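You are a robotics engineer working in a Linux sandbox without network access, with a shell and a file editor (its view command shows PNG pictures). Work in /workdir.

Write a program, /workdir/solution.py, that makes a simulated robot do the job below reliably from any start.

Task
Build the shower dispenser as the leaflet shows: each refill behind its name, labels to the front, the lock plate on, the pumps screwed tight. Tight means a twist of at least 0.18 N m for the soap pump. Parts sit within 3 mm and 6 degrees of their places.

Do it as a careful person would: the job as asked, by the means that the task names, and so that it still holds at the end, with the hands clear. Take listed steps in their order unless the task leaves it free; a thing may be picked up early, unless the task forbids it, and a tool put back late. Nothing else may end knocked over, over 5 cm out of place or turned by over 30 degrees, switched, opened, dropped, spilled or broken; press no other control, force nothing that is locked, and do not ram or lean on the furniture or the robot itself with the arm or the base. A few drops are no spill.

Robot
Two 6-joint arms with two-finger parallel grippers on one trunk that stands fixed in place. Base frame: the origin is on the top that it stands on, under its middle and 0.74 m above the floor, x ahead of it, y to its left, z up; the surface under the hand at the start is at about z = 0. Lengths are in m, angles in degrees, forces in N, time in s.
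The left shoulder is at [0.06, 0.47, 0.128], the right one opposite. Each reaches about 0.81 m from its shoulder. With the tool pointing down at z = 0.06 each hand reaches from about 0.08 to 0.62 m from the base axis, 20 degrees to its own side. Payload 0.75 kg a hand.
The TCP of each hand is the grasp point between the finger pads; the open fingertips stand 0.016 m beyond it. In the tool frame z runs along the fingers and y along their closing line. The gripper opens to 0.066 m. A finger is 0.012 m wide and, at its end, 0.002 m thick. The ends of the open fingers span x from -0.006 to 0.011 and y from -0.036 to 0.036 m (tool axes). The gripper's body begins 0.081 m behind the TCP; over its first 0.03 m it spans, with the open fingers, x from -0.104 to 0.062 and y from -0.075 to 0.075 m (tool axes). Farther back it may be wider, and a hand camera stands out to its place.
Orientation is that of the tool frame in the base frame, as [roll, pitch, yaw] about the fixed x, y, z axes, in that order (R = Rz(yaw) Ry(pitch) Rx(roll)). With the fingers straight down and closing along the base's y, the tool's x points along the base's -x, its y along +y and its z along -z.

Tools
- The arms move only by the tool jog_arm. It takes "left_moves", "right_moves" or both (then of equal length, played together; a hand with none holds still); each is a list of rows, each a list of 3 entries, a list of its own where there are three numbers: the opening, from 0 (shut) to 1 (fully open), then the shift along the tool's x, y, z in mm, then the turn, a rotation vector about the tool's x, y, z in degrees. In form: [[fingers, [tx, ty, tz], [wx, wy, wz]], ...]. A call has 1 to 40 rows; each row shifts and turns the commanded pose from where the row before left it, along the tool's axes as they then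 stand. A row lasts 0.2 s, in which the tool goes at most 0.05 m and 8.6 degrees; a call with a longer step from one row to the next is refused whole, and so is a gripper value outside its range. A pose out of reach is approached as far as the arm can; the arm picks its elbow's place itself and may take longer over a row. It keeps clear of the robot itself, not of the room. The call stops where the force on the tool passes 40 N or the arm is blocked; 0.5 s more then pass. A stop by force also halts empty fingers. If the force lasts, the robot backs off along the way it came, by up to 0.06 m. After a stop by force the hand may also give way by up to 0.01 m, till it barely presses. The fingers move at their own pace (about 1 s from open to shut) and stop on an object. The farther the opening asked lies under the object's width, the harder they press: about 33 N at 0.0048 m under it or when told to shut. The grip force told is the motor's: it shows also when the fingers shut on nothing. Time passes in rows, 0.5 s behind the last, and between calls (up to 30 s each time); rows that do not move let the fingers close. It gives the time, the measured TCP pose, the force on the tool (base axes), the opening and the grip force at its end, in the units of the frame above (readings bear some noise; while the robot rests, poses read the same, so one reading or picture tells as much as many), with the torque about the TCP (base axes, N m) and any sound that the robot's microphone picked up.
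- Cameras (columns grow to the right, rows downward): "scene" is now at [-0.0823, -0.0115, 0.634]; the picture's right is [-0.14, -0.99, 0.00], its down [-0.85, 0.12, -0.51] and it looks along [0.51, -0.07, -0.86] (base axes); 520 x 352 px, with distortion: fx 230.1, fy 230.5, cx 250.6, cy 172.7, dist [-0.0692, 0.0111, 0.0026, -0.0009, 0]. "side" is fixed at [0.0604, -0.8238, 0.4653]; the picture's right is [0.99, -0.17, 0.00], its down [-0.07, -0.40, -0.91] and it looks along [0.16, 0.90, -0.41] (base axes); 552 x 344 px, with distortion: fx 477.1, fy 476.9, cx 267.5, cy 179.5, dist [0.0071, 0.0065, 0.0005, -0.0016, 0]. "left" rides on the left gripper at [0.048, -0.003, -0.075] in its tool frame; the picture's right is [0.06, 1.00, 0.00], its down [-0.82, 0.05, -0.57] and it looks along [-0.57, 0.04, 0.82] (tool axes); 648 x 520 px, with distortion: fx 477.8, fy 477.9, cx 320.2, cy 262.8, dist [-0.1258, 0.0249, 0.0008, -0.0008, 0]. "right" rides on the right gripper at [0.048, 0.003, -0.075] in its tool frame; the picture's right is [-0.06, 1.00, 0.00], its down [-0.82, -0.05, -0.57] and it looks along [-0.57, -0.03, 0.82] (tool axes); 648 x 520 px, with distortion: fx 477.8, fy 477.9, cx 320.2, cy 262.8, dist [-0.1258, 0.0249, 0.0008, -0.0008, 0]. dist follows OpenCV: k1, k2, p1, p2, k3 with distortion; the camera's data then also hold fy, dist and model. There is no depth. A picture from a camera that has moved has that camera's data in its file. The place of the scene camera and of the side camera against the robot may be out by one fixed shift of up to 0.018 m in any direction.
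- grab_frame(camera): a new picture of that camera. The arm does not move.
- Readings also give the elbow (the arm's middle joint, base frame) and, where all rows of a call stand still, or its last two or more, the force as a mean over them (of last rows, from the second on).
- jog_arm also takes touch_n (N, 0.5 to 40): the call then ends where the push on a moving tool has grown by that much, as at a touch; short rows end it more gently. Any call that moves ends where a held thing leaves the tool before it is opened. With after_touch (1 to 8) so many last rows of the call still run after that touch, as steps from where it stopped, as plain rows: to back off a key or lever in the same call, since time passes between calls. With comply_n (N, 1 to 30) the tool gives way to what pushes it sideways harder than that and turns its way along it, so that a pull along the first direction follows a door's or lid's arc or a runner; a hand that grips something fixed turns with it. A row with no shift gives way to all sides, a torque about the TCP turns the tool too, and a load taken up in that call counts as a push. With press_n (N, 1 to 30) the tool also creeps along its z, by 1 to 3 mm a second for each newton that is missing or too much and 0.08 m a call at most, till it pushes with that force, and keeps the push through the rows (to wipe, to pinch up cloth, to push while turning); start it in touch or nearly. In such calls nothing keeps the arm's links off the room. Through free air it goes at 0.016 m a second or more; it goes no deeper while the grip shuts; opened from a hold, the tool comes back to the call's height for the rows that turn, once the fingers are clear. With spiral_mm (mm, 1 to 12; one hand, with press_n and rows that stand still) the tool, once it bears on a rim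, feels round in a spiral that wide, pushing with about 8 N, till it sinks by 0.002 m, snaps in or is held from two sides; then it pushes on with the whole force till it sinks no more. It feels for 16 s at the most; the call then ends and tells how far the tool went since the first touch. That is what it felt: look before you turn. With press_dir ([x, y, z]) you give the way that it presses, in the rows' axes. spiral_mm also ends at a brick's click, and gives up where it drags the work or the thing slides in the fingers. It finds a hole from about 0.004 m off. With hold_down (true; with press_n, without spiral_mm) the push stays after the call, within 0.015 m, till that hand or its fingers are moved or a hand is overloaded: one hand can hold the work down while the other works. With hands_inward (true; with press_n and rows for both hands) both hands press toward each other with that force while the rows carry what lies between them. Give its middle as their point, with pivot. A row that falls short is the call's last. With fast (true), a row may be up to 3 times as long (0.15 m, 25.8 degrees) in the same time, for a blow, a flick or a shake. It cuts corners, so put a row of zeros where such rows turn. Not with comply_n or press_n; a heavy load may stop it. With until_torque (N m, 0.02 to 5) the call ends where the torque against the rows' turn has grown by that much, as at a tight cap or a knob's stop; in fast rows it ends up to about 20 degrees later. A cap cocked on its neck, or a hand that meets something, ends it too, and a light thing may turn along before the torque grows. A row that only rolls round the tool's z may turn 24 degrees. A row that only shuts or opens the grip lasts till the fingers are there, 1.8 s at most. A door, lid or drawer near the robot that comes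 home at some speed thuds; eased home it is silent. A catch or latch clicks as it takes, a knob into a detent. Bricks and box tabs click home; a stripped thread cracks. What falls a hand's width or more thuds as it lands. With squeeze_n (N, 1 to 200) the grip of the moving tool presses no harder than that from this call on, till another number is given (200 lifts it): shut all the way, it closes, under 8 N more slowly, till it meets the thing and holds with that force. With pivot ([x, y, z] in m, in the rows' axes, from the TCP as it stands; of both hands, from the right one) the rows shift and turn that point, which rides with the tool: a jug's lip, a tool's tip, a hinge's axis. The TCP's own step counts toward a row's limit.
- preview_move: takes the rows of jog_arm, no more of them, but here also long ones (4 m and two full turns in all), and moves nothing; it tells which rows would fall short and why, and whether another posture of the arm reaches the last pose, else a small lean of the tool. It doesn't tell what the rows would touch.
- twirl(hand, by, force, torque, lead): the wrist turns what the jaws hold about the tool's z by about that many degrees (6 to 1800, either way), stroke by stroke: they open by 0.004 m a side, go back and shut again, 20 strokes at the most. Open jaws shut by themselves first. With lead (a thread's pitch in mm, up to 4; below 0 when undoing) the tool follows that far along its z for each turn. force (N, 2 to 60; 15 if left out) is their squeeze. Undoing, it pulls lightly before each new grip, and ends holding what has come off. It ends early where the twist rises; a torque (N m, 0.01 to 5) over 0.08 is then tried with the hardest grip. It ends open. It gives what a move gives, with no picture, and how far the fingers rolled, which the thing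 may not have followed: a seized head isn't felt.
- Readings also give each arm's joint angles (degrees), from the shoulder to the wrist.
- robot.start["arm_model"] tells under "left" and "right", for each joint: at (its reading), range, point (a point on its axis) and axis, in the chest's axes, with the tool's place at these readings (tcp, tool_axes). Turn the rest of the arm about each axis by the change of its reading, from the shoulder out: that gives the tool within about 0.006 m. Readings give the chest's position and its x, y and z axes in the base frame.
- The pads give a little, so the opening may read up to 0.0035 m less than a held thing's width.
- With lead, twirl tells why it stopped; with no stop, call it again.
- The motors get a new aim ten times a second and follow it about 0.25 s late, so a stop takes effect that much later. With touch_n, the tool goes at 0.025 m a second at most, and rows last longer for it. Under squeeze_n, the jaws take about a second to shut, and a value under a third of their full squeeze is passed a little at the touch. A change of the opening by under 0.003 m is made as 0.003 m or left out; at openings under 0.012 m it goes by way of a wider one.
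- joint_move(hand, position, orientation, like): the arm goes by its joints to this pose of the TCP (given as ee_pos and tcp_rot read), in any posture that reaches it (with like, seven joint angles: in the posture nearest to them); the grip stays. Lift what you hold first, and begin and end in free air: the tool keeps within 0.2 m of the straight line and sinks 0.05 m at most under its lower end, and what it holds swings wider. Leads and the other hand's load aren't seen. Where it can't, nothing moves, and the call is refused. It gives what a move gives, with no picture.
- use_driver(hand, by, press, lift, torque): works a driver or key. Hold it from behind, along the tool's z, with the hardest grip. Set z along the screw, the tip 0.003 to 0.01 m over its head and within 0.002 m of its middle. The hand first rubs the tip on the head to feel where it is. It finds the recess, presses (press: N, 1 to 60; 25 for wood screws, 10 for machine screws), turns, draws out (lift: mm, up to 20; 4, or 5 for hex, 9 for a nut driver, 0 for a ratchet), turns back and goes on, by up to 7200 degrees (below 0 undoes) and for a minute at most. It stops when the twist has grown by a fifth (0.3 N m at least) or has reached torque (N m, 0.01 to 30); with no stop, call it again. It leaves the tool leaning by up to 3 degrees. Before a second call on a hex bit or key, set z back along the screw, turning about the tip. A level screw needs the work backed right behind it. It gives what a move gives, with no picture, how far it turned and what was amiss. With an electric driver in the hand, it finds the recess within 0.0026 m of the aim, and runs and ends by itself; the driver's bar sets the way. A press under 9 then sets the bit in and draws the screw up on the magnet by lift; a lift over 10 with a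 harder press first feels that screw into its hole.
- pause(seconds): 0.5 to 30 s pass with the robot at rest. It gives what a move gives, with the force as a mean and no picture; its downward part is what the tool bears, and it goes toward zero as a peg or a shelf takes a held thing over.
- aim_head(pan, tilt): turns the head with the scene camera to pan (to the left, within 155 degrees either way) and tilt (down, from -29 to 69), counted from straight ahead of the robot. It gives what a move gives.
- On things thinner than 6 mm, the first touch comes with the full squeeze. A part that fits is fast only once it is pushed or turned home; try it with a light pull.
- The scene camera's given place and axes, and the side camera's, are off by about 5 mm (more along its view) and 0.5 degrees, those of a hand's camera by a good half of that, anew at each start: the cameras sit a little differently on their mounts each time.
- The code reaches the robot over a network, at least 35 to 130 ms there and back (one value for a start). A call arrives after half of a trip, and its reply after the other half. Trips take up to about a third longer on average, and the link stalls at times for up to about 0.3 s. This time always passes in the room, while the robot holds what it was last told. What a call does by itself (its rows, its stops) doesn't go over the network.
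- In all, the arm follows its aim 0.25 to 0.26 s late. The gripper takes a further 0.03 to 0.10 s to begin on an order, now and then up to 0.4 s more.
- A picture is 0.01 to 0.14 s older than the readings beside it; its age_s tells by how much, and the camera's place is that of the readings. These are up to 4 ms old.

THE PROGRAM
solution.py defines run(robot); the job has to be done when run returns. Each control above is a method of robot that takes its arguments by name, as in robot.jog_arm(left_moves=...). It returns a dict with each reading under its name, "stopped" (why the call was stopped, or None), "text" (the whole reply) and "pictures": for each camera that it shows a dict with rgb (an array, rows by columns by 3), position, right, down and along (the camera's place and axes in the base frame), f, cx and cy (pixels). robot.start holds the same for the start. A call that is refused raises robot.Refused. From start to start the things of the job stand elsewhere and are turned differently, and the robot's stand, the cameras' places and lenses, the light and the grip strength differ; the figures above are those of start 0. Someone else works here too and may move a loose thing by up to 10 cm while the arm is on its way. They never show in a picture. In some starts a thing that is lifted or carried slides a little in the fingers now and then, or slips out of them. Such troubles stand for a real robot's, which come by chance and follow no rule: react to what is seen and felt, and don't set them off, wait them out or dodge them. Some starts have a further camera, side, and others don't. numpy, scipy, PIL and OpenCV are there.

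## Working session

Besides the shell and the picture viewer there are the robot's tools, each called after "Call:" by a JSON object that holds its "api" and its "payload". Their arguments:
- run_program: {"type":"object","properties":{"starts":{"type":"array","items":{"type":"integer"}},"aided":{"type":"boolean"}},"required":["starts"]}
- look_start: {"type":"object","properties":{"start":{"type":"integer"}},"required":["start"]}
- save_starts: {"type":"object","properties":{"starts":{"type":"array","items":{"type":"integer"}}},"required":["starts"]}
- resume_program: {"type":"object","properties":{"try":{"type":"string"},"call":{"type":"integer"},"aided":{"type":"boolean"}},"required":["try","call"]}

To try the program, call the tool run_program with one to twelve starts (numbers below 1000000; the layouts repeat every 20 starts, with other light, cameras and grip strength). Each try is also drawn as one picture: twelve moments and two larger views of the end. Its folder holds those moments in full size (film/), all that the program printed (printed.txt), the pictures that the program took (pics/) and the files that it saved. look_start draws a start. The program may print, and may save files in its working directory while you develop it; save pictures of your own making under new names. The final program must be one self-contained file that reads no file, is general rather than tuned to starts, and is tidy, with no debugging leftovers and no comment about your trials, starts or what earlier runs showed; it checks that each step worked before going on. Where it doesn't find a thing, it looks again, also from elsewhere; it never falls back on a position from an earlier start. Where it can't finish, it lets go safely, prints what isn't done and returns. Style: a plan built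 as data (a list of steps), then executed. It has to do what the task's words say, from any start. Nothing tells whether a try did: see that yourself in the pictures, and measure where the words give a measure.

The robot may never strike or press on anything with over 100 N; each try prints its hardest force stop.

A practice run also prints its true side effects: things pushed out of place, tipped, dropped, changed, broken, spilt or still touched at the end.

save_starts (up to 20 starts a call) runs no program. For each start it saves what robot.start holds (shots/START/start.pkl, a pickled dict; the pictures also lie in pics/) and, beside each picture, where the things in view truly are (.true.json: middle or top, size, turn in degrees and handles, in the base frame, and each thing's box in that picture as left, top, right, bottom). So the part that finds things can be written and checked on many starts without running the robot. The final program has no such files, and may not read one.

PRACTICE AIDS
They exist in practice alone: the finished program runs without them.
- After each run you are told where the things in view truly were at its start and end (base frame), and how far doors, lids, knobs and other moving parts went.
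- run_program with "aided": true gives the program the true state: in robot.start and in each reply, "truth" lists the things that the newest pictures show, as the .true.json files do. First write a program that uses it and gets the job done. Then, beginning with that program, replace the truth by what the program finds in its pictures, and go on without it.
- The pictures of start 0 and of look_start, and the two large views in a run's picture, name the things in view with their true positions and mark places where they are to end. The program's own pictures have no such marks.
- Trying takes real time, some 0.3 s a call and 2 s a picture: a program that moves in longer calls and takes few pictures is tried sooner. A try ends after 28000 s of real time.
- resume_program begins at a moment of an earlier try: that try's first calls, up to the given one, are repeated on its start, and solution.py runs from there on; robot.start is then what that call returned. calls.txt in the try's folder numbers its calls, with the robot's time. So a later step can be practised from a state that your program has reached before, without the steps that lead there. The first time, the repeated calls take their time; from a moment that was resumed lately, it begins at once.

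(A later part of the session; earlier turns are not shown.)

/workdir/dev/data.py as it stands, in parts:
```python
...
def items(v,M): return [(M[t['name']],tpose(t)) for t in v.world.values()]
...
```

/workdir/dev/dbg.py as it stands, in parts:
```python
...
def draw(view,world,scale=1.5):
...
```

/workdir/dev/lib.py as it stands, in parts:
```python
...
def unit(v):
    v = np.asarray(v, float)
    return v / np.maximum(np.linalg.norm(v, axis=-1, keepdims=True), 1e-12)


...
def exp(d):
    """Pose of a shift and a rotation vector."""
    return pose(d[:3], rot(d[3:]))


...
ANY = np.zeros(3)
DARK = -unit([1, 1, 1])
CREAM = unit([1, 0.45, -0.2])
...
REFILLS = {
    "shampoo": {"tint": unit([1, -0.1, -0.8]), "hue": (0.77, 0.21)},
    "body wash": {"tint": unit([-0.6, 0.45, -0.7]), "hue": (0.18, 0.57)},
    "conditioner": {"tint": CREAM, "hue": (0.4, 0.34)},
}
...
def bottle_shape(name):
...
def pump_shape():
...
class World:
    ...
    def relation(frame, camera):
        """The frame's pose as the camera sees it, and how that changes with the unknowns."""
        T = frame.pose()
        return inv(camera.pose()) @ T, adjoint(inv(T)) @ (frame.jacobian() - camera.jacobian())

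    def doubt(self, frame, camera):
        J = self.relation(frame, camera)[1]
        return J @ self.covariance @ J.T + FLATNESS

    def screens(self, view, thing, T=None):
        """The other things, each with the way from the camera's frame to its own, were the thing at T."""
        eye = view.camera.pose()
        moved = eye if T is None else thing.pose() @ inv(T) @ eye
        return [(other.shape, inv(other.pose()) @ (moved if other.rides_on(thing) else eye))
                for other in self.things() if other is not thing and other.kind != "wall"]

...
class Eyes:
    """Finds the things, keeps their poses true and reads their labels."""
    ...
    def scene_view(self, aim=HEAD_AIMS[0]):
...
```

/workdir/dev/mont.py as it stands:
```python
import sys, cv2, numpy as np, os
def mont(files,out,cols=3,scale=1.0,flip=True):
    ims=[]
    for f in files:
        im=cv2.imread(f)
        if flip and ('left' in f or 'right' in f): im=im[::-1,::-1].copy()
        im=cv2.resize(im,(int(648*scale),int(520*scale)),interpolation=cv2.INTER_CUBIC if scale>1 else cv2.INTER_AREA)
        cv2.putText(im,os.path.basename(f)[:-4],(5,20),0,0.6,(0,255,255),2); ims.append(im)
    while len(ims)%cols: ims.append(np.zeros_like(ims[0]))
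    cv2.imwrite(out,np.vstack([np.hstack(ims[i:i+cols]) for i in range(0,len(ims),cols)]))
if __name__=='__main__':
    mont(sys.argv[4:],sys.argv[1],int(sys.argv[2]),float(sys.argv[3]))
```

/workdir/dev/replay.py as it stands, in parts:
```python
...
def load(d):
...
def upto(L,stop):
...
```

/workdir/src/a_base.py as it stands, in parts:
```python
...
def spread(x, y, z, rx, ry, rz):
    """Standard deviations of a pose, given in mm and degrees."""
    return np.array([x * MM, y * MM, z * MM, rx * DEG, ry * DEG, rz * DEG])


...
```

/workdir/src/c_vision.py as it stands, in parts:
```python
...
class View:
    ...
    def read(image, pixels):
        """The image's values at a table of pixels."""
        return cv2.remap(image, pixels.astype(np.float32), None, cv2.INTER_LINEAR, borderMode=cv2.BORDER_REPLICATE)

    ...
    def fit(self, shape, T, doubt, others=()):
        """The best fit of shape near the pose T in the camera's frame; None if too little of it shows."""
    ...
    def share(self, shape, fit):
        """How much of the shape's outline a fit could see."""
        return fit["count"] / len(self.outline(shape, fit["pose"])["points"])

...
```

```bash
cd /workdir && sed -n '/STEP set a pump/,$p' runs/018_start0/printed.txt | cut -c1-200 | head -90
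```

```text
#290 t=416 cpu=48 STEP set a pump on the body wash
#290  pick pump right tilt 20
#295   see *pump 0.75{-0.6 1.4 0.2 -0.2 t1/2} pump 0.73
#296   detect holder 0.46 (None, array([315., -75.,   0.]))
#299   see *pump 0.75{-0.7 1.4 0.2 -0.2 t1/2}
#303   see *pump 0.51{-0.7 1.8 0.4 -0.4 t2/1}
#303   picked 0.029 in hand [ 0.74  0.66  2.08  0.27 -0.45 -0.03]
#303  set_down pump on body wash [354.02  -2.39  50.75]
#307   see *pump 0.60{-1.5 2.0 -1.0 0.1 t1/1} lock  0.69
#308   detect holder 0.44 (None, array([305., -75.,   0.]))
#314   see *pump 0.59{-1.0 1.1 -1.0 -0.3 t0/0}
#314   lower from [-0.55 -0.37 94.2   0.07 -0.19 -0.4 ]
#326   lowered [ 1.38 -0.84  0.62 -0.24 -0.57 -0.31] [1.0, 2.1, 11.2]
#327   see *pump 0.55{-1.4 1.6 -0.4 -0.2 t0/0} lock  0.68
#330   see *pump 0.70{-1.3 0.9 -0.6 0.1 t0/0} lock  0.72
#330   set [-0.01  0.63  0.67  0.61 -0.21  0.04]
#330 t=473 cpu=60 STEP screw the body wash pump tight
#334   see *pump 0.74{-1.2 0.9 -0.3 -0.3 t0/0} holde 0.18 lock  0.85
#342   see lock  0.90 holde 0.93 *pump 0.67{-1.4 1.4 0.2 0.0 t0/0} condi 0.80 shamp 0.84 pump  0.17
#342   stroke ['right'] now 316 guess 315 z 36.3 tight False []
#347   see *pump 0.75{-1.2 1.4 0.3 0.4 t0/0} lock  0.79 holde 0.52
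#356   see lock  0.90 holde 0.93 *pump 0.74{-0.8 0.9 -0.2 0.6 t0/0} shamp 0.84 condi 0.81 pump  0.16
#356   stroke ['right'] now 638 guess 638 z 33.8 tight False []
#360   see *pump 0.70{-0.5 1.2 -0.4 0.4 t0/0} lock  0.73 holde 0.81
#367   see *pump 0.71{-0.8 1.8 -0.2 0.1 t0/0} lock  0.79
#367   stroke ['right'] now 695 guess 695 z 32.8 tight False []
#371   see *pump 0.77{-0.9 2.0 -0.1 0.3 t0/0} holde 0.24 lock  0.88
#387   see *pump 0.77{-1.2 1.1 -0.2 -0.5 t0/0} lock  0.63 condi 0.94 holde 0.19
#387   stroke ['right'] now 728 guess 720 z 32.8 tight False [0.11, 0.14, 0.1, 0.13, 0.15, 0.16, 0.1, 0.22, 0.52]
#389   see *pump 0.80{-1.2 1.2 -0.2 -0.4 t0/0} lock  0.65 condi 0.92
#406   see *pump 0.61{-1.3 2.2 -0.4 0.8 t0/0} lock  0.73
#406   stroke ['right'] now 730 guess 744 z 32.6 tight True [0.58, 0.72, 0.63, 0.47, 0.24, 0.23, 0.44, 0.46, 0.32]
#406 t=603 cpu=66 STEP set a pump on the conditioner
#406  pick pump right tilt 10
#410   see holde 0.82 pump  0.90 *pump 0.59{0.2 2.0 -0.4 1.2 t2/2} pump 0.64
#411   detect holder 0.46 (None, array([335., -55.,   0.]))
#413   see holde 0.81 pump  0.93 *pump 0.70{0.3 2.1 -0.3 1.1 t2/2} pump 0.67
#417   see holde 0.77 pump  0.91 pump 0.68 *pump 0.45{0.6 2.9 -0.0 1.0 t3/2}
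#417   picked 0.029 in hand [ 0.12 -0.32  1.03  0.39 -0.33 -0.23]
#417  set_down pump on conditioner [341.15 -78.76  52.38]
#421   see lock  0.74 holde 0.58 shamp 0.86 *pump 0.57{-2.1 3.2 0.2 0.3 t0/0} pump 0.71
#422   detect holder 0.49 (None, array([315., -75.,   0.]))
#425   see lock  0.73 holde 0.59 shamp 0.80 *pump 0.53{-1.7 2.7 0.8 0.4 t1/1} pump 0.72
#425   lower from [ 0.51  0.94 95.31 -0.24 -0.06  0.05]
#438   lowered [-0.35 -0.89 -0.22 -0.3  -0.02  0.18] [0.4, 0.7, 13.4]
#439   see *pump 0.60{-4.2 5.4 -1.7 2.0 t3/0} holde 0.49 lock  0.64
#442   see holde 0.33 *pump 0.70{-1.6 3.5 -0.4 0.6 t0/0} lock  0.84 shamp 0.95
#442   set [-0.03  0.54 -0.78  0.14  0.15  0.12]
#442 t=652 cpu=76 STEP screw the conditioner pump tight
#446   see *pump 0.69{-1.6 3.2 -0.2 0.5 t0/0} holde 0.26 pump  0.41 lock  0.83
#456   see pump  0.46 lock  0.87 *pump 0.66{-1.2 2.5 0.2 -1.1 t1/0} shamp 0.85 holde 0.90
#456   stroke ['right'] now 324 guess 322 z 34.7 tight False []
#461   see *pump 0.73{-1.2 2.7 0.1 -0.4 t1/0} pump  0.37 holde 0.29 lock  0.88
#471   see pump  0.46 lock  0.86 *pump 0.74{-1.8 2.9 -0.4 0.1 t1/0} shamp 0.83 holde 0.80
#471   stroke ['right'] now 652 guess 654 z 32.1 tight False []
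#475   see *pump 0.72{-1.7 3.1 -0.6 0.1 t0/0} pump 0.80 lock  0.86
#482   see *pump 0.74{-1.4 3.4 -0.1 0.3 t0/0} lock  0.84 shamp 0.91 holde 0.46
#482   stroke ['right'] now 695 guess 695 z 31.4 tight False []
#484   see *pump 0.68{-1.2 3.4 -0.2 0.2 t0/0} lock  0.83 holde 0.65
#500   see *pump 0.71{-1.4 2.3 -0.5 0.3 t0/0} lock  0.86 shamp 0.91 pump 0.68
#500   stroke ['right'] now 728 guess 720 z 31.1 tight False [0.09, 0.14, 0.09, 0.1, 0.13, 0.16, 0.19, 0.28, 0.46]
#502   see *pump 0.70{-1.2 2.2 -0.5 0.1 t0/0} lock  0.83 shamp 0.94 pump 0.68
#518   see *pump 0.70{-1.4 2.8 -0.8 0.6 t0/0} lock  0.89 holde 0.62 pump 0.76
#518   stroke ['right'] now 731 guess 742 z 30.8 tight True [0.59, 0.65, 0.58, 0.46, 0.41, 0.36, 0.19, 0.33, 0.59]
#518 t=772 cpu=82 STEP set a pump on the shampoo
#518  pick pump right tilt 20
#522   see pump  0.96 *pump 0.81{1.0 2.2 -0.0 1.2 t2/2} holde 0.87
#523   detect holder 0.41 (None, array([305., -75.,   0.]))
#525   see pump  0.94 *pump 0.79{1.1 2.2 0.0 1.2 t2/2}
#529   see pump  0.94 holde 0.89 *pump 0.66{1.2 3.2 -0.6 -0.1 t2/2}
#529   picked 0.0297 in hand [-0.95  0.23  0.8   0.11  0.46 -0.44]
#529  set_down pump on shampoo [ 329.92 -157.27   52.59]
#531   see pump  0.89 *pump 0.60{-0.9 5.3 -1.0 0.8 t1/1}
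#532   detect holder 0.39 (None, array([305., -55.,   0.]))
#535   see pump  0.93 *pump 0.64{-0.4 5.0 -1.2 0.2 t1/0} holde 0.70 lock  0.57
#535   lower from [ 1.68  0.2  95.17 -0.29 -0.21 -0.13]
#551   lowered [ 0.47 -0.81 -1.35 -0.41 -0.25 -0.  ] [-1.4, 0.2, 15.5]
#552   see holde 0.84 *pump 0.64{-0.2 3.8 -0.6 0.5 t1/0} lock  0.72
#555   see holde 0.94 *pump 0.65{-0.2 4.2 0.1 0.2 t2/0} lock  0.72
#555   set [-0.04 -2.02 -0.61 -1.29 -0.33 -0.15]
#555 t=825 cpu=94 STEP screw the shampoo pump tight
#559   see *pump 0.68{0.0 4.0 0.1 0.1 t1/0} pump  0.25 lock  0.87
#566   see pump  0.69 *pump 0.67{-0.4 3.6 0.4 -0.6 t1/0} lock  0.86 holde 0.87
#566   stroke ['right'] now 316 guess 315 z 34.8 tight False []
#571   see *pump 0.72{-0.4 3.6 0.6 -0.3 t0/0} pump  0.71 lock  0.81
#579   see pump  0.68 *pump 0.66{0.3 3.7 -0.6 -0.0 t1/0} lock  0.78 holde 0.67
#579   stroke ['right'] now 636 guess 638 z 31.7 tight False []
#583   see *pump 0.74{0.3 3.6 -0.8 -0.1 t1/0} lock  0.77 holde 0.97 pump 0.89 pump 0.85 condi 0.66
#589   see *pump 0.74{0.2 3.9 -0.1 0.7 t0/0} lock  0.73 holde 0.40
#589   stroke ['right'] now 694 guess 695 z 31.3 tight False []
```

```bash
cd /workdir && sed -n '1,/STEP set a pump/p' runs/018_start0/printed.txt | cut -c1-170 | head -130
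```

```text
#0 t=0 cpu=0 STEP see the right fingers
#4   see 
#4   detect leaflet 0.93 (None, array([460., -62.,   0.]))
#4   detect holder 0.88 (None, array([335., -75.,   0.]))
#4   detect pump stand 0.79 (None, array([ 205., -335.,    0.]))
#4   detect shampoo 0.92 (None, array([334., 160.,   0.]))
#4   detect body wash 0.83 (None, array([154., 176.,   0.]))
#4   detect conditioner 0.89 (None, array([226., 272.,   0.]))
#4   detect lock plate 0.85 (None, array([ 170., -104.,   16.]))
#4   detect pump 0.88 ('pump stand', array([ 270.75, -345.07,   11.97]))
#4   detect pump 0.86 ('pump stand', array([ 206.83, -334.56,   11.97]))
#4   detect pump 0.86 ('pump stand', array([ 142.47, -324.64,   11.96]))
#5 t=9 cpu=23 STEP see the left fingers
#6 t=9 cpu=23 STEP look over the pumps
#8   see holde 0.87 lock  0.83 *pump  0.90{-0.5 3.1 -0.0 0.4 t0/0} pump 0.75 pump 0.81 pump 0.76
#10   see holde 0.88 lock  0.77 *pump  0.70{1.1 3.8 0.0 0.4 t0/0} pump 0.72 pump 0.73
#10 t=37 cpu=24 STEP look over the holder
#12   see *holde 0.93{-0.1 4.1 0.1 0.3 t0/0} shamp 0.91 condi 0.85
#14   see *holde 0.86{0.0 4.2 0.0 0.3 t0/0} shamp 0.92 lock  0.82
#14 t=43 cpu=25 STEP look over the holder
#19   see *holde 0.92{-1.4 2.1 0.0 0.3 t0/0} lock  0.94
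#21   see *holde 0.90{-0.9 1.6 0.0 0.2 t0/0} lock  0.96
#21 t=56 cpu=25 STEP read the names
#26   see *holde 0.64{-1.1 1.3 0.0 0.2 t0/0} lock  0.89
#28   see lock  0.91 *holde 0.64{-1.3 1.3 0.0 0.2 t0/0}
read the names: the names can't be read
#31   see *holde 0.71{-1.6 1.5 0.0 0.1 t0/0} lock  0.91 body  0.82 condi 0.97
#33   see *holde 0.76{-1.5 1.5 -0.0 0.1 t0/0} lock  0.85 condi 0.65 body  0.86
#37   see *holde 0.94{-1.6 1.6 -0.0 0.1 t0/0}
read the names: the names can't be read
#40   see lock  0.90 *holde 0.73{-1.6 1.5 -0.0 0.1 t0/0} body  0.96
#42   see *holde 0.83{-1.6 1.5 -0.0 0.1 t0/0} lock  0.89 body  0.76
#46   see *holde 0.91{-1.6 1.5 -0.0 0.1 t0/0} lock  0.47
#48   see *holde 0.91{-1.5 1.5 -0.0 0.1 t0/0}
#50   see lock  0.92 *holde 0.76{-1.5 1.4 -0.0 0.1 t0/0}
#50 t=109 cpu=29 STEP find the shampoo label
#52   see holde 0.84 condi 0.63 *shamp 0.88{-2.2 1.5 0.0 -0.5 t0/0}
#52 t=112 cpu=29 STEP find the body wash label
#56   see *body  0.75{-2.6 0.7 -0.1 0.9 t0/0} condi 0.97
#61   see *body  0.83{-2.3 0.7 -0.1 1.0 t0/0}
#65   see holde 0.79 lock  0.68 *body  0.70{-2.7 0.8 -0.2 1.0 t0/0} shamp 0.65 condi 0.81 pump  0.13
#65 t=141 cpu=31 STEP find the conditioner label
#69   see *condi 0.91{-2.9 1.1 0.2 0.5 t0/0} body  0.77
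 signs {(0, 0): 'conditioner', (0, -80): 'shampoo', (1, 0): 'conditioner', (1, 80): 'conditioner', (1, -80): 'conditioner', (0, 80): 'body wash'} ink {'shampoo': {0: [1.0
#69 t=152 cpu=32 STEP put the shampoo behind its name
#69  pick shampoo right tilt 40
#76   see *shamp 0.72{-2.1 1.1 0.0 -0.2 t0/0}
#79   see *shamp 0.86{-2.1 1.0 0.0 -0.2 t0/0}
#83   see *shamp 0.71{-1.6 0.4 0.3 0.0 t2/2}
#83   picked 0.0475 in hand [-0.85  0.36  1.43  0.27  0.39 -0.3 ]
#83  set_down shampoo on holder [ 328.34 -160.71   13.98]
#87   see lock  0.69 *shamp 0.69{-0.5 0.7 1.3 -0.1 t1/1}
#93   see lock  0.71 *shamp 0.69{-0.7 0.3 1.1 0.3 t0/0}
#93   lower from [-0.12  0.01 40.11 -0.02  0.08  0.2 ]
#103   lowered [ 1.68 -1.06  0.7  -0.11 -0.8  -0.28] [-4.2, -9.4, 15.1]
#104   see lock  0.74 *holde 0.81{-1.3 1.4 -0.1 0.1 t0/0} *shamp 0.67{-1.2 1.2 0.2 0.0 t1/0}
#107   see holde 0.82 *shamp 0.79{-1.2 0.2 0.2 -0.5 t0/0} lock  0.81 condi 0.46
#107   set [ 0.39 -0.15  0.17 -0.02 -0.22 -0.72]
#107 t=201 cpu=34 STEP put the conditioner behind its name
#107  pick conditioner left tilt 30
#114   see lock  0.86 *condi 0.70{-2.6 1.1 0.2 0.5 t0/0} pump  0.41 body  0.72 pump 0.82 pump 0.75
#119   see lock  0.85 *condi 0.55{-2.5 1.0 0.1 0.5 t0/0} body  0.55 pump 0.74 pump 0.68 pump  0.44
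#123   see lock  0.85 pump 0.74 *condi 0.39{-1.9 0.1 1.4 0.0 t0/0} pump  0.69
#123   picked 0.0475 in hand [ 0.54 -0.15  1.41 -0.16  0.    0.13]
#123  set_down conditioner on holder [341.07 -81.93  13.94]
#127   see *condi 0.61{-0.5 1.5 1.3 0.4 t2/0} pump 0.59 lock  0.95 pump 0.73
#133   see *condi 0.66{-1.1 1.5 2.0 0.0 t0/2} lock  0.95 pump 0.65 pump 0.72
#133   lower from [ 0.59 -0.61 40.06  0.17 -0.08 -0.14]
#144   lowered [-0.45 -1.68 24.08 -0.26  0.44  0.26] [4.5, -1.9, 9.6]
#145   see *condi 0.69{-0.5 1.6 2.0 0.2 t0/1} pump 0.70 pump 0.73 lock  0.96
#153   see *condi 0.69{-0.7 1.4 1.5 0.4 t0/1} lock  0.93 pump 0.67 pump 0.74
#153   lower from [-0.23 -1.35 40.58 -0.   -0.31  0.19]
#168   lowered [-1.81  0.07  1.39 -0.2   0.92  0.29] [3.8, -2.3, 10.7]
#169   see pump 0.52 *condi 0.80{-0.2 1.0 1.3 0.5 t1/1} pump 0.60
#172   see *condi 0.83{-0.8 1.7 0.4 0.1 t1/0} pump 0.72 pump 0.64 shamp 0.74 pump  0.36 holde 0.91 lock  0.97 pump 0.49
#172   set [ 0.59  0.22  0.43  0.03 -0.57  0.01]
#172 t=278 cpu=37 STEP put the body wash behind its name
#172  pick body wash left tilt 10
#176   see lock  0.80 *body  0.66{-2.2 0.9 -0.1 0.6 t0/0} holde 0.83
#180   see *body  0.69{-2.1 0.9 -0.1 0.5 t0/0} lock  0.76
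#184   see *body  0.65{-1.6 0.7 1.7 -0.4 t0/1} lock  0.86
#184   picked 0.0475 in hand [-0.08 -1.56  2.75 -0.83 -0.06 -1.02]
#184  set_down body wash on holder [353.76  -2.58  13.9 ]
#188   see *body  0.56{-0.9 1.4 1.9 -1.1 t0/1}
#193   see *body  0.67{-0.4 1.7 1.9 -0.9 t0/1} *holde 0.82{-0.6 0.9 -0.0 0.1 t0/0}
#193   lower from [-0.82 -0.67 38.05  0.09  0.15  0.03]
#201   lowered [-0.48 -0.22 24.54  0.35  0.27  0.31] [3.1, -2.1, 12.0]
#202   see *body  0.59{0.3 1.2 1.1 -1.8 t1/1} *holde 0.79{-0.6 0.9 -0.0 0.0 t0/0}
#210   see *body  0.63{-0.2 1.4 1.5 -1.6 t0/1} *holde 0.78{-0.6 0.8 -0.0 0.0 t0/0}
#210   lower from [ 0.5  -0.51 37.66  0.03 -0.39  0.39]
#218   lowered [-0.65 -0.57 23.22  0.53  0.57  0.28] [5.3, -2.6, 10.4]
#219   see *body  0.62{0.3 0.9 1.1 -1.5 t1/0} *holde 0.71{-0.6 0.8 -0.0 0.0 t0/0}
#223   see *body  0.65{-0.6 1.9 1.4 -0.9 t0/1}
#223   lower from [-0.57 -1.14 40.52 -0.05 -0.   -0.41]
#231   lowered [-1.53 -0.86 23.63  0.38  0.34  0.33] [4.8, -1.2, 12.4]
#232   see *body  0.58{0.2 0.7 1.8 -1.4 t1/0} *holde 0.82{-0.6 0.8 -0.0 0.0 t0/0}
#236   see *body  0.75{0.5 1.1 1.4 -0.7 t1/1}
#236   lower from [-1.53  2.35 35.55  0.68  0.73  0.76]
#244   lowered [-2.32  0.13  1.46  0.89  0.88  0.48] [1.5, 0.6, 0.9]
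#245   see *body  0.69{0.4 1.5 1.5 -0.8 t1/1} *holde 0.81{-0.6 0.8 -0.0 0.0 t0/0}
#248   see holde 0.68 *body  0.59{-0.4 1.3 -2.4 -0.4 t0/0} lock  0.80
#248   set [ 0.02  0.28 -2.26  0.19  0.11  0.46]
#248 t=359 cpu=42 STEP see the shampoo label in front
#248 t=359 cpu=42 STEP see the conditioner label in front
#248 t=359 cpu=42 STEP see the body wash label in front
#248 t=359 cpu=42 STEP put the lock plate on
#248  pick lock plate right tilt 0
#255   see *lock  0.64{-1.1 0.1 0.0 0.5 t0/0}
#258   see *lock  0.65{-1.1 0.1 0.0 0.5 t0/0}
#263   see *lock  0.72{-1.2 1.7 1.0 0.5 t1/1}
#263   picked 0.0414 in hand [ 1.32  0.06  1.79 -0.5   0.36 -0.36]
#263  set_down lock plate on holder [341.36 -81.51 113.57]
#267   see *lock  0.70{-0.9 1.8 0.9 -0.0 t1/1}
#268   detect holder 0.41 (None, array([295., -75.,   0.]))
#271   see *lock  0.71{-1.1 1.3 1.0 0.3 t0/0}
#271   lower from [ 0.68  0.6  38.48  0.13  0.05  0.2 ]
#286   lowered [-0.15  0.17  1.98 -0.17 -0.42 -0.1 ] [-1.6, -0.5, 7.0]
#287   see *lock  0.74{-1.1 0.9 0.4 0.1 t1/1} body  0.69 condi 0.86
#290   see *lock  0.73{-0.9 0.9 1.4 0.1 t1/0} holde 0.90 body  0.57 condi 0.91
#290   set [ 0.07  0.32  1.83 -0.21  0.67  0.05]
#290 t=416 cpu=48 STEP set a pump on the body wash
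```

```bash
cd /workdir && python - <<'E'
import sys; sys.path.insert(0,'dev')
from mont import mont
d='runs/018_start0/'
mont([d+f'v{n:03d}.jpg' for n in (4,26,28,31,133,193,202,232,307)],'/tmp/m.png',3,0.85,False)
E
```

```text
(no output)
```

View /tmp/m.png

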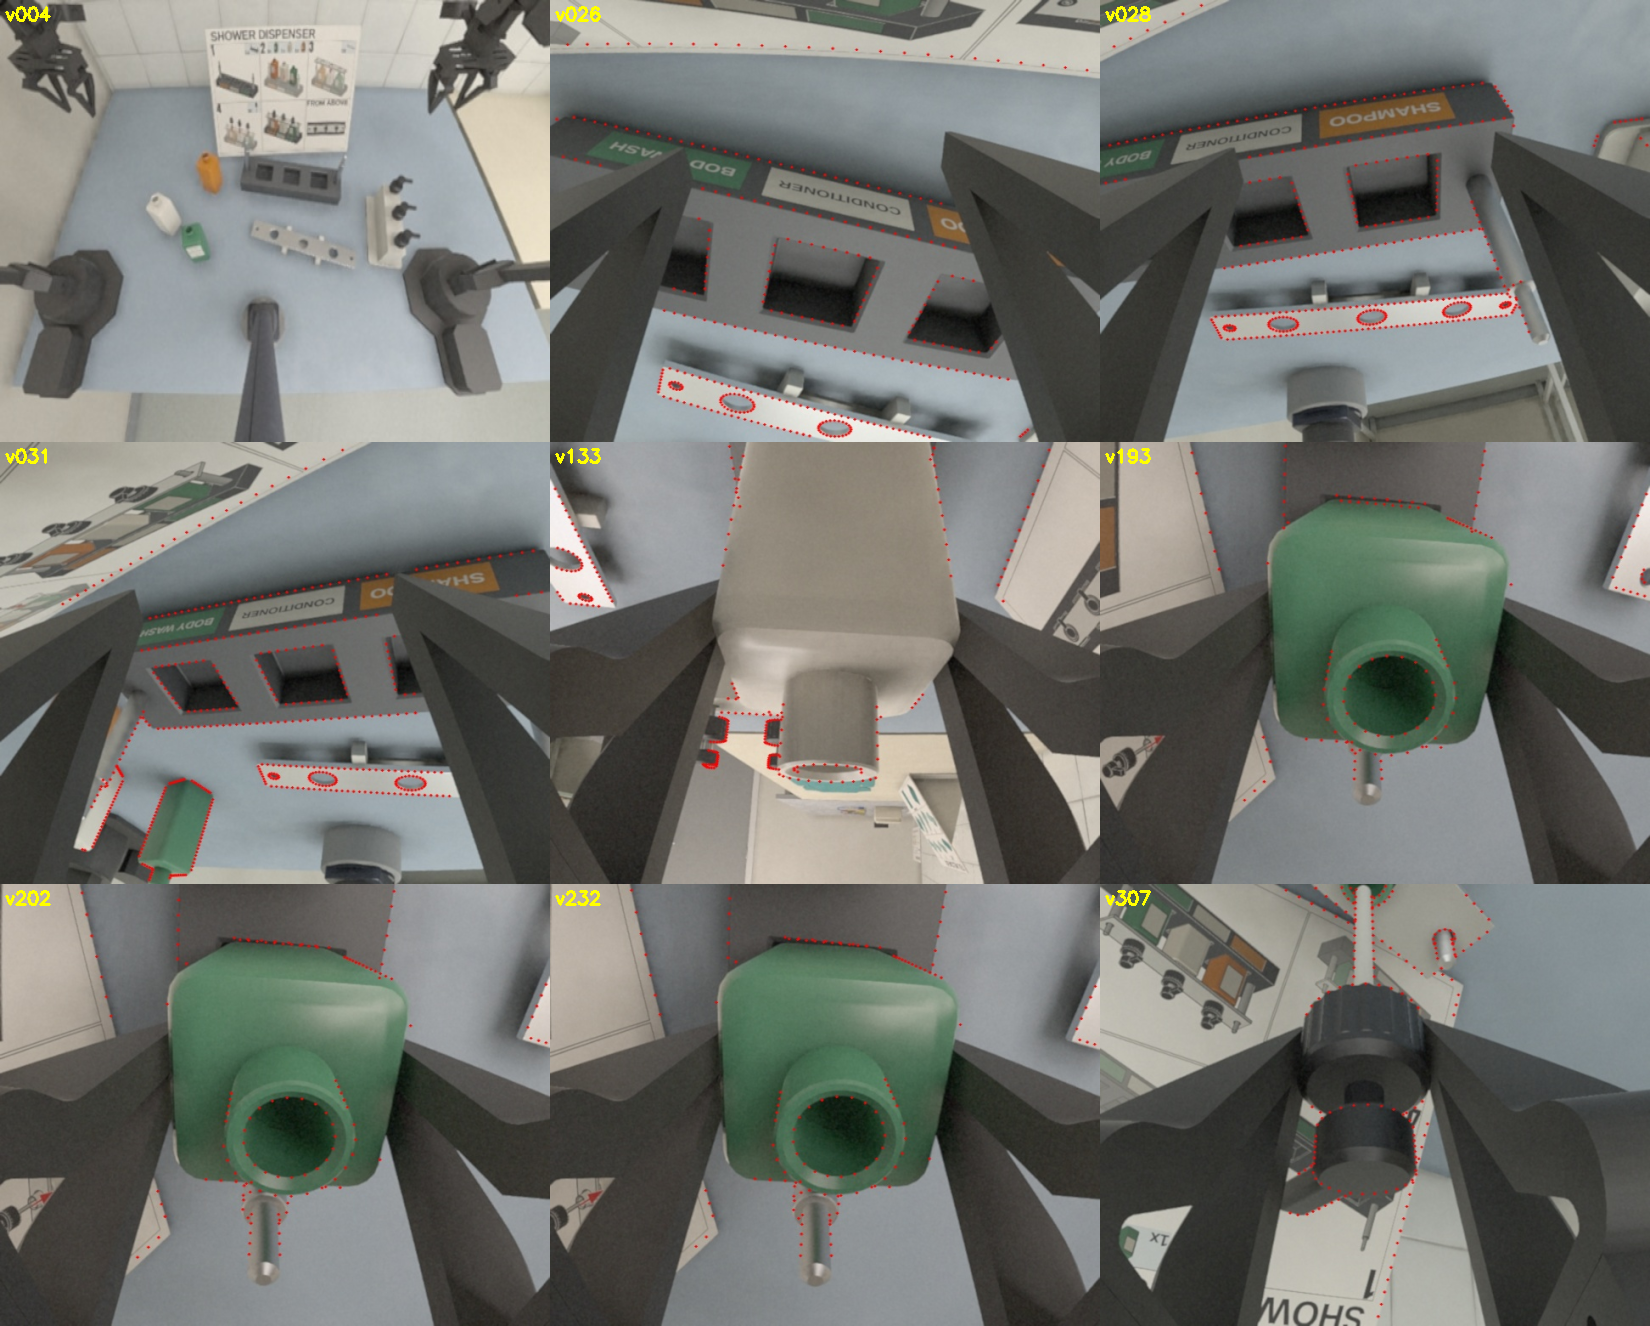

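```bash
cd /workdir && cat > /tmp/a.py <<'E'
exec(open('/workdir/dev/replay.py').read())
L=load('018_start0')
out=[]
g=Eyes.glance
def gg(s):
    view=s.scene_view(); room=s.room
    r=[]
    for th in room.parts:
        if th.place and th.parent is None:
            f=room.fit(view,th,spread(2,2,1,.5,.5,1))
            if f: r.append('%s %.2f/%d/%.2f'%(th.name[:5],f['score'],f['count'],view.share(th.shape,f)))
    print(s.robot.i,r)
    if s.robot.i in (268,296,411,523): out.append(draw(view,room,4)[300:900,700:1700])
Eyes.glance=gg
upto(L,530)
cv2.imwrite('/tmp/m.png',np.vstack([np.hstack(out[:2]),np.hstack(out[2:])]))
E
time python /tmp/a.py
```

```text
read the names: the names can't be read
read the names: the names can't be read
77 ['leafl 0.98/79/0.56', 'holde 0.94/290/0.78', 'pump  0.75/136/0.88', 'shamp 0.94/73/0.58', 'body  0.83/127/1.00', 'condi 0.89/122/1.00', 'lock  0.81/212/1.00']
88 ['leafl 0.99/111/0.79', 'holde 0.87/313/0.84', 'pump  0.80/136/0.88', 'body  0.85/127/1.00', 'condi 0.90/122/1.00', 'lock  0.84/212/1.00']
115 ['leafl 0.98/136/0.97', 'holde 0.82/347/0.94', 'pump  0.80/136/0.88', 'body  0.84/127/1.00', 'condi 0.89/122/1.00', 'lock  0.86/212/1.00']
128 ['leafl 0.98/110/0.79', 'holde 0.74/325/0.88', 'pump  0.80/136/0.88', 'body  0.84/127/1.00', 'lock  0.79/212/1.00']
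177 ['leafl 0.98/131/0.94', 'holde 0.71/297/0.80', 'pump  0.79/136/0.88', 'body  0.91/29/0.23', 'lock  0.85/212/1.00']
189 ['leafl 0.98/105/0.75', 'holde 0.68/276/0.74', 'pump  0.80/136/0.88', 'lock  0.81/212/1.00']
256 ['leafl 0.99/111/0.79', 'holde 0.70/100/0.27', 'pump  0.85/105/0.68', 'lock  0.88/161/0.76']
268 ['leafl 0.97/89/0.64', 'holde 0.60/294/0.79', 'pump  0.77/136/0.88']
296 ['leafl 0.98/110/0.79', 'holde 0.58/246/0.66', 'pump  0.80/133/0.86']
308 ['leafl 0.98/60/0.43', 'holde 0.57/246/0.66', 'pump  0.75/143/0.92']
411 ['leafl 0.98/111/0.79', 'holde 0.58/249/0.67', 'pump  0.74/134/0.86']
422 ['leafl 0.98/74/0.53', 'holde 0.56/249/0.67', 'pump  0.76/150/0.97']
523 ['leafl 0.98/111/0.79', 'holde 0.55/249/0.67', 'pump  0.75/109/0.70']
replay ends at 531 grab_frame
real	1m1.431s
user	0m58.570s
sys	0m4.836s
```

View /tmp/m.png

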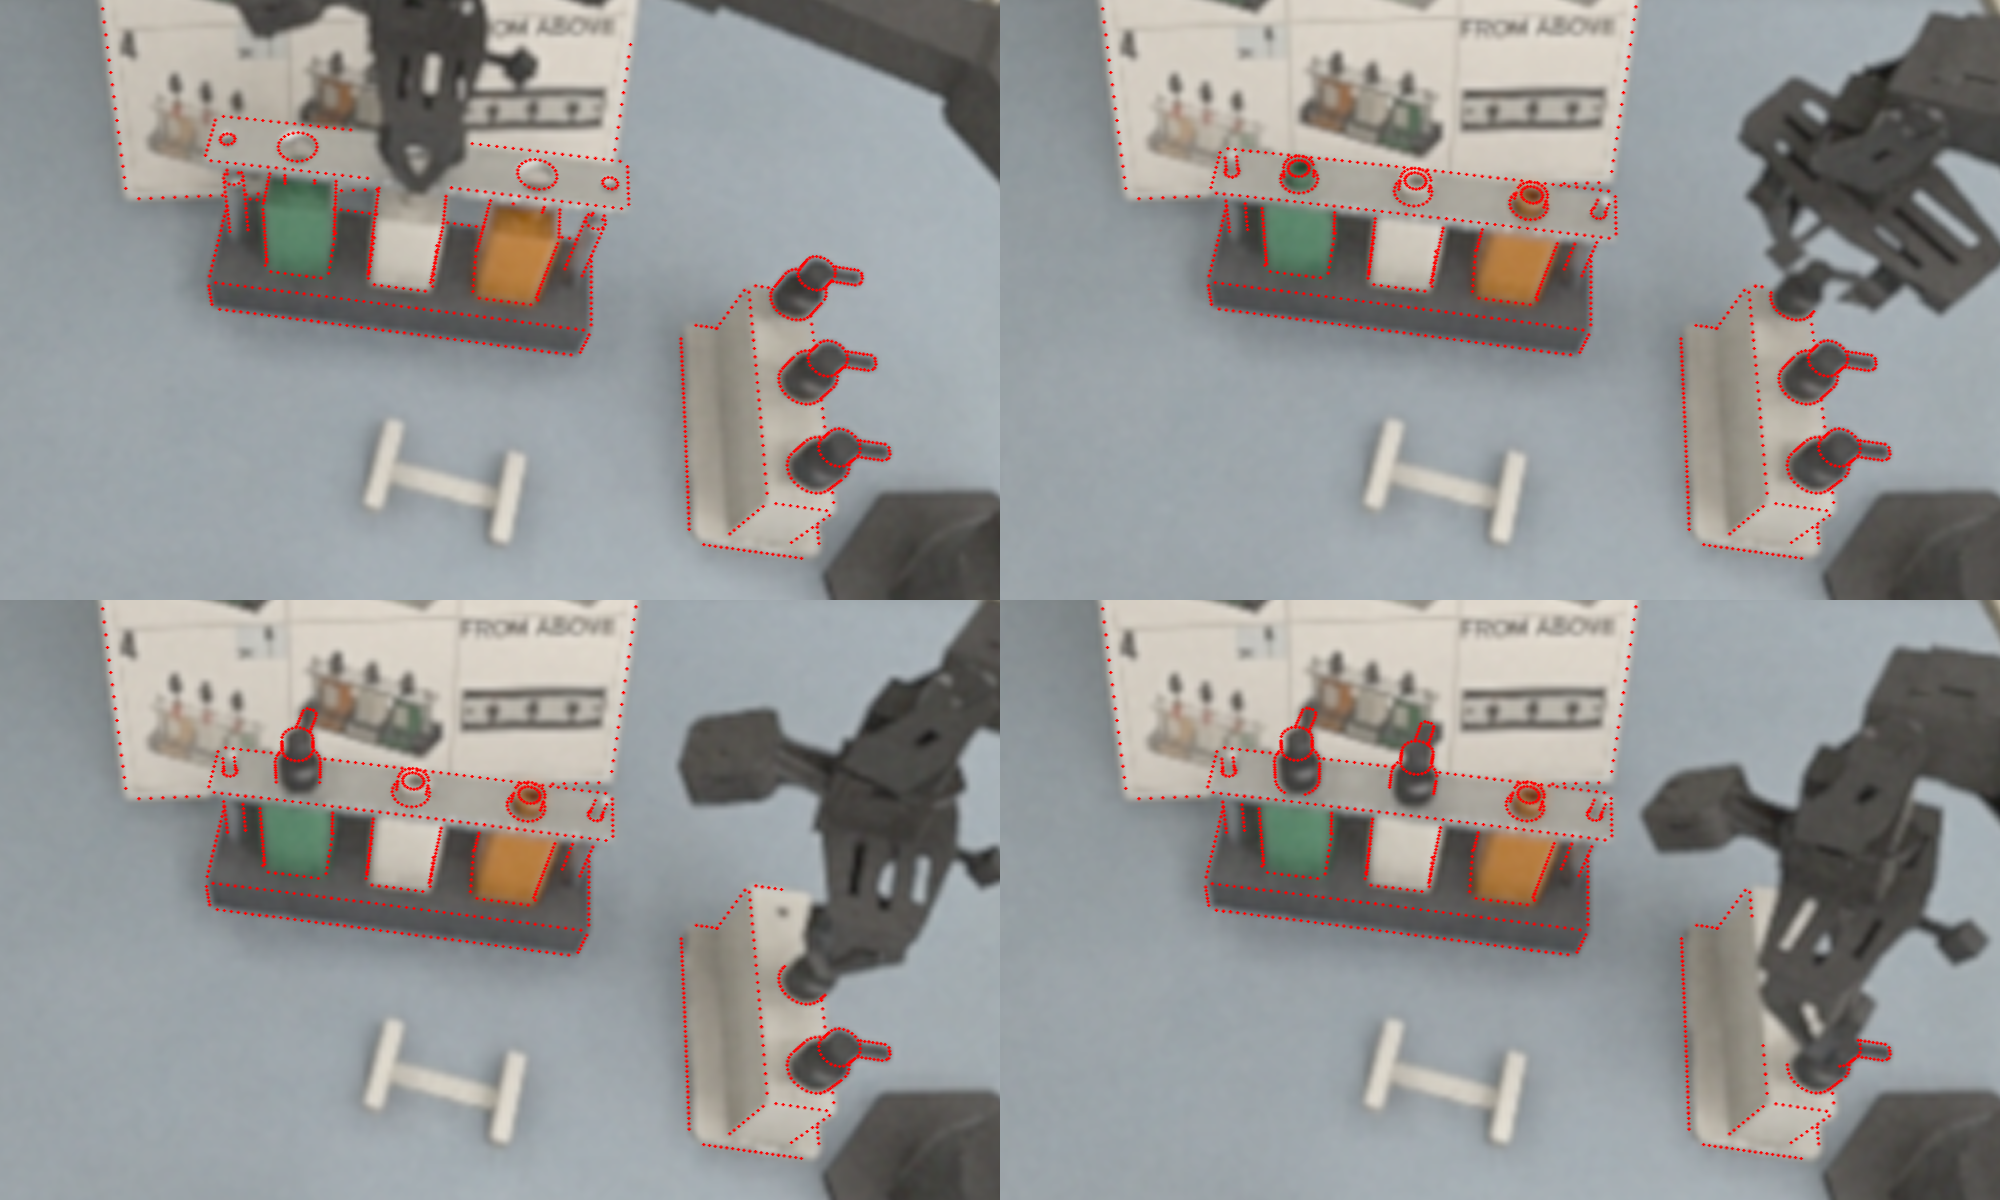

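```bash
cd /workdir && cp dev/lib.py dev/lib018.py && cat > /tmp/a.py <<'E'
exec(open('/workdir/dev/replay.py').read())
res={}
def alt(kind,name,tint):
    if kind=='bottle':
        old=REFILLS[name]['tint']; REFILLS[name]['tint']=tint; s=bottle_shape(name); REFILLS[name]['tint']=old; return s
    s=pump_shape(); s.table[:,12:15]=np.where(np.isclose(s.table[:,12:15],DARK).all(1)[:,None],tint,s.table[:,12:15]); return s
ALT={'conditioner':[alt('bottle','conditioner',t) for t in (CREAM,ANY,unit([1,0.1,-.8]))],'pump':[alt('pump','',t) for t in (DARK,ANY)],
     'shampoo':[alt('bottle','shampoo',t) for t in (REFILLS['shampoo']['tint'],ANY)],'body wash':[alt('bottle','body wash',t) for t in (REFILLS['body wash']['tint'],ANY)]}
t0=Eyes.track
def tr(s,view,doubted=()):
    for th in doubted:
        if th.name in ALT:
            old=th.shape; row=[]
            for sh in ALT[th.name]:
                th.shape=sh; f=s.room.fit(view,th); 
                if f:
                    T,J=s.room.relation(th,view.camera)
                    w=view.fit(sh,T@exp(spread(8,8,0,0,0,0)),s.room.doubt(th,view.camera),s.room.screens(view,th))
                    row+=[f['score'],w['score'] if w else 0]
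            th.shape=old
            if row: res.setdefault((th.name,not isinstance(th.parent,(Thing,type(None)))),[]).append(row)
    return t0(s,view,doubted)
Eyes.track=tr
Eyes.glance=lambda s:s.scene_view()
upto(load('018_start0'),1000)
for k,v in res.items(): v=np.array(v); print(k,len(v),'mean',v.mean(0),'min',v.min(0)[::2],'maxwrong',v.max(0)[1::2])
E
time python /tmp/a.py
```

```text
read the names: the names can't be read
read the names: the names can't be read
The dispenser is built.
('shampoo', False) 4 mean [0.81 0.22 0.8  0.27] min [0.72 0.71] maxwrong [0.49 0.56]
('body wash', False) 6 mean [0.7  0.34 0.82 0.39] min [0.57 0.69] maxwrong [0.66 0.72]
('conditioner', False) 4 mean [0.75 0.24 0.81 0.25 0.77 0.23] min [0.55 0.71 0.61] maxwrong [0.67 0.67 0.65]
('shampoo', True) 4 mean [0.69 0.2  0.8  0.35] min [0.67 0.78] maxwrong [0.52 0.72]
('conditioner', True) 6 mean [0.62 0.21 0.71 0.31 0.62 0.21] min [0.4  0.69 0.46] maxwrong [0.58 0.58 0.5 ]
('body wash', True) 10 mean [0.6  0.15 0.77 0.15] min [0.33 0.46] maxwrong [0.47 0.42]
('pump', False) 39 mean [0.71 0.29 0.79 0.35] min [0.59 0.63] maxwrong [0.62 0.67]
('pump', True) 12 mean [0.57 0.24 0.69 0.27] min [0.44 0.52] maxwrong [0.55 0.64]
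real	1m36.930s
user	1m32.909s
sys	0m7.703s
```

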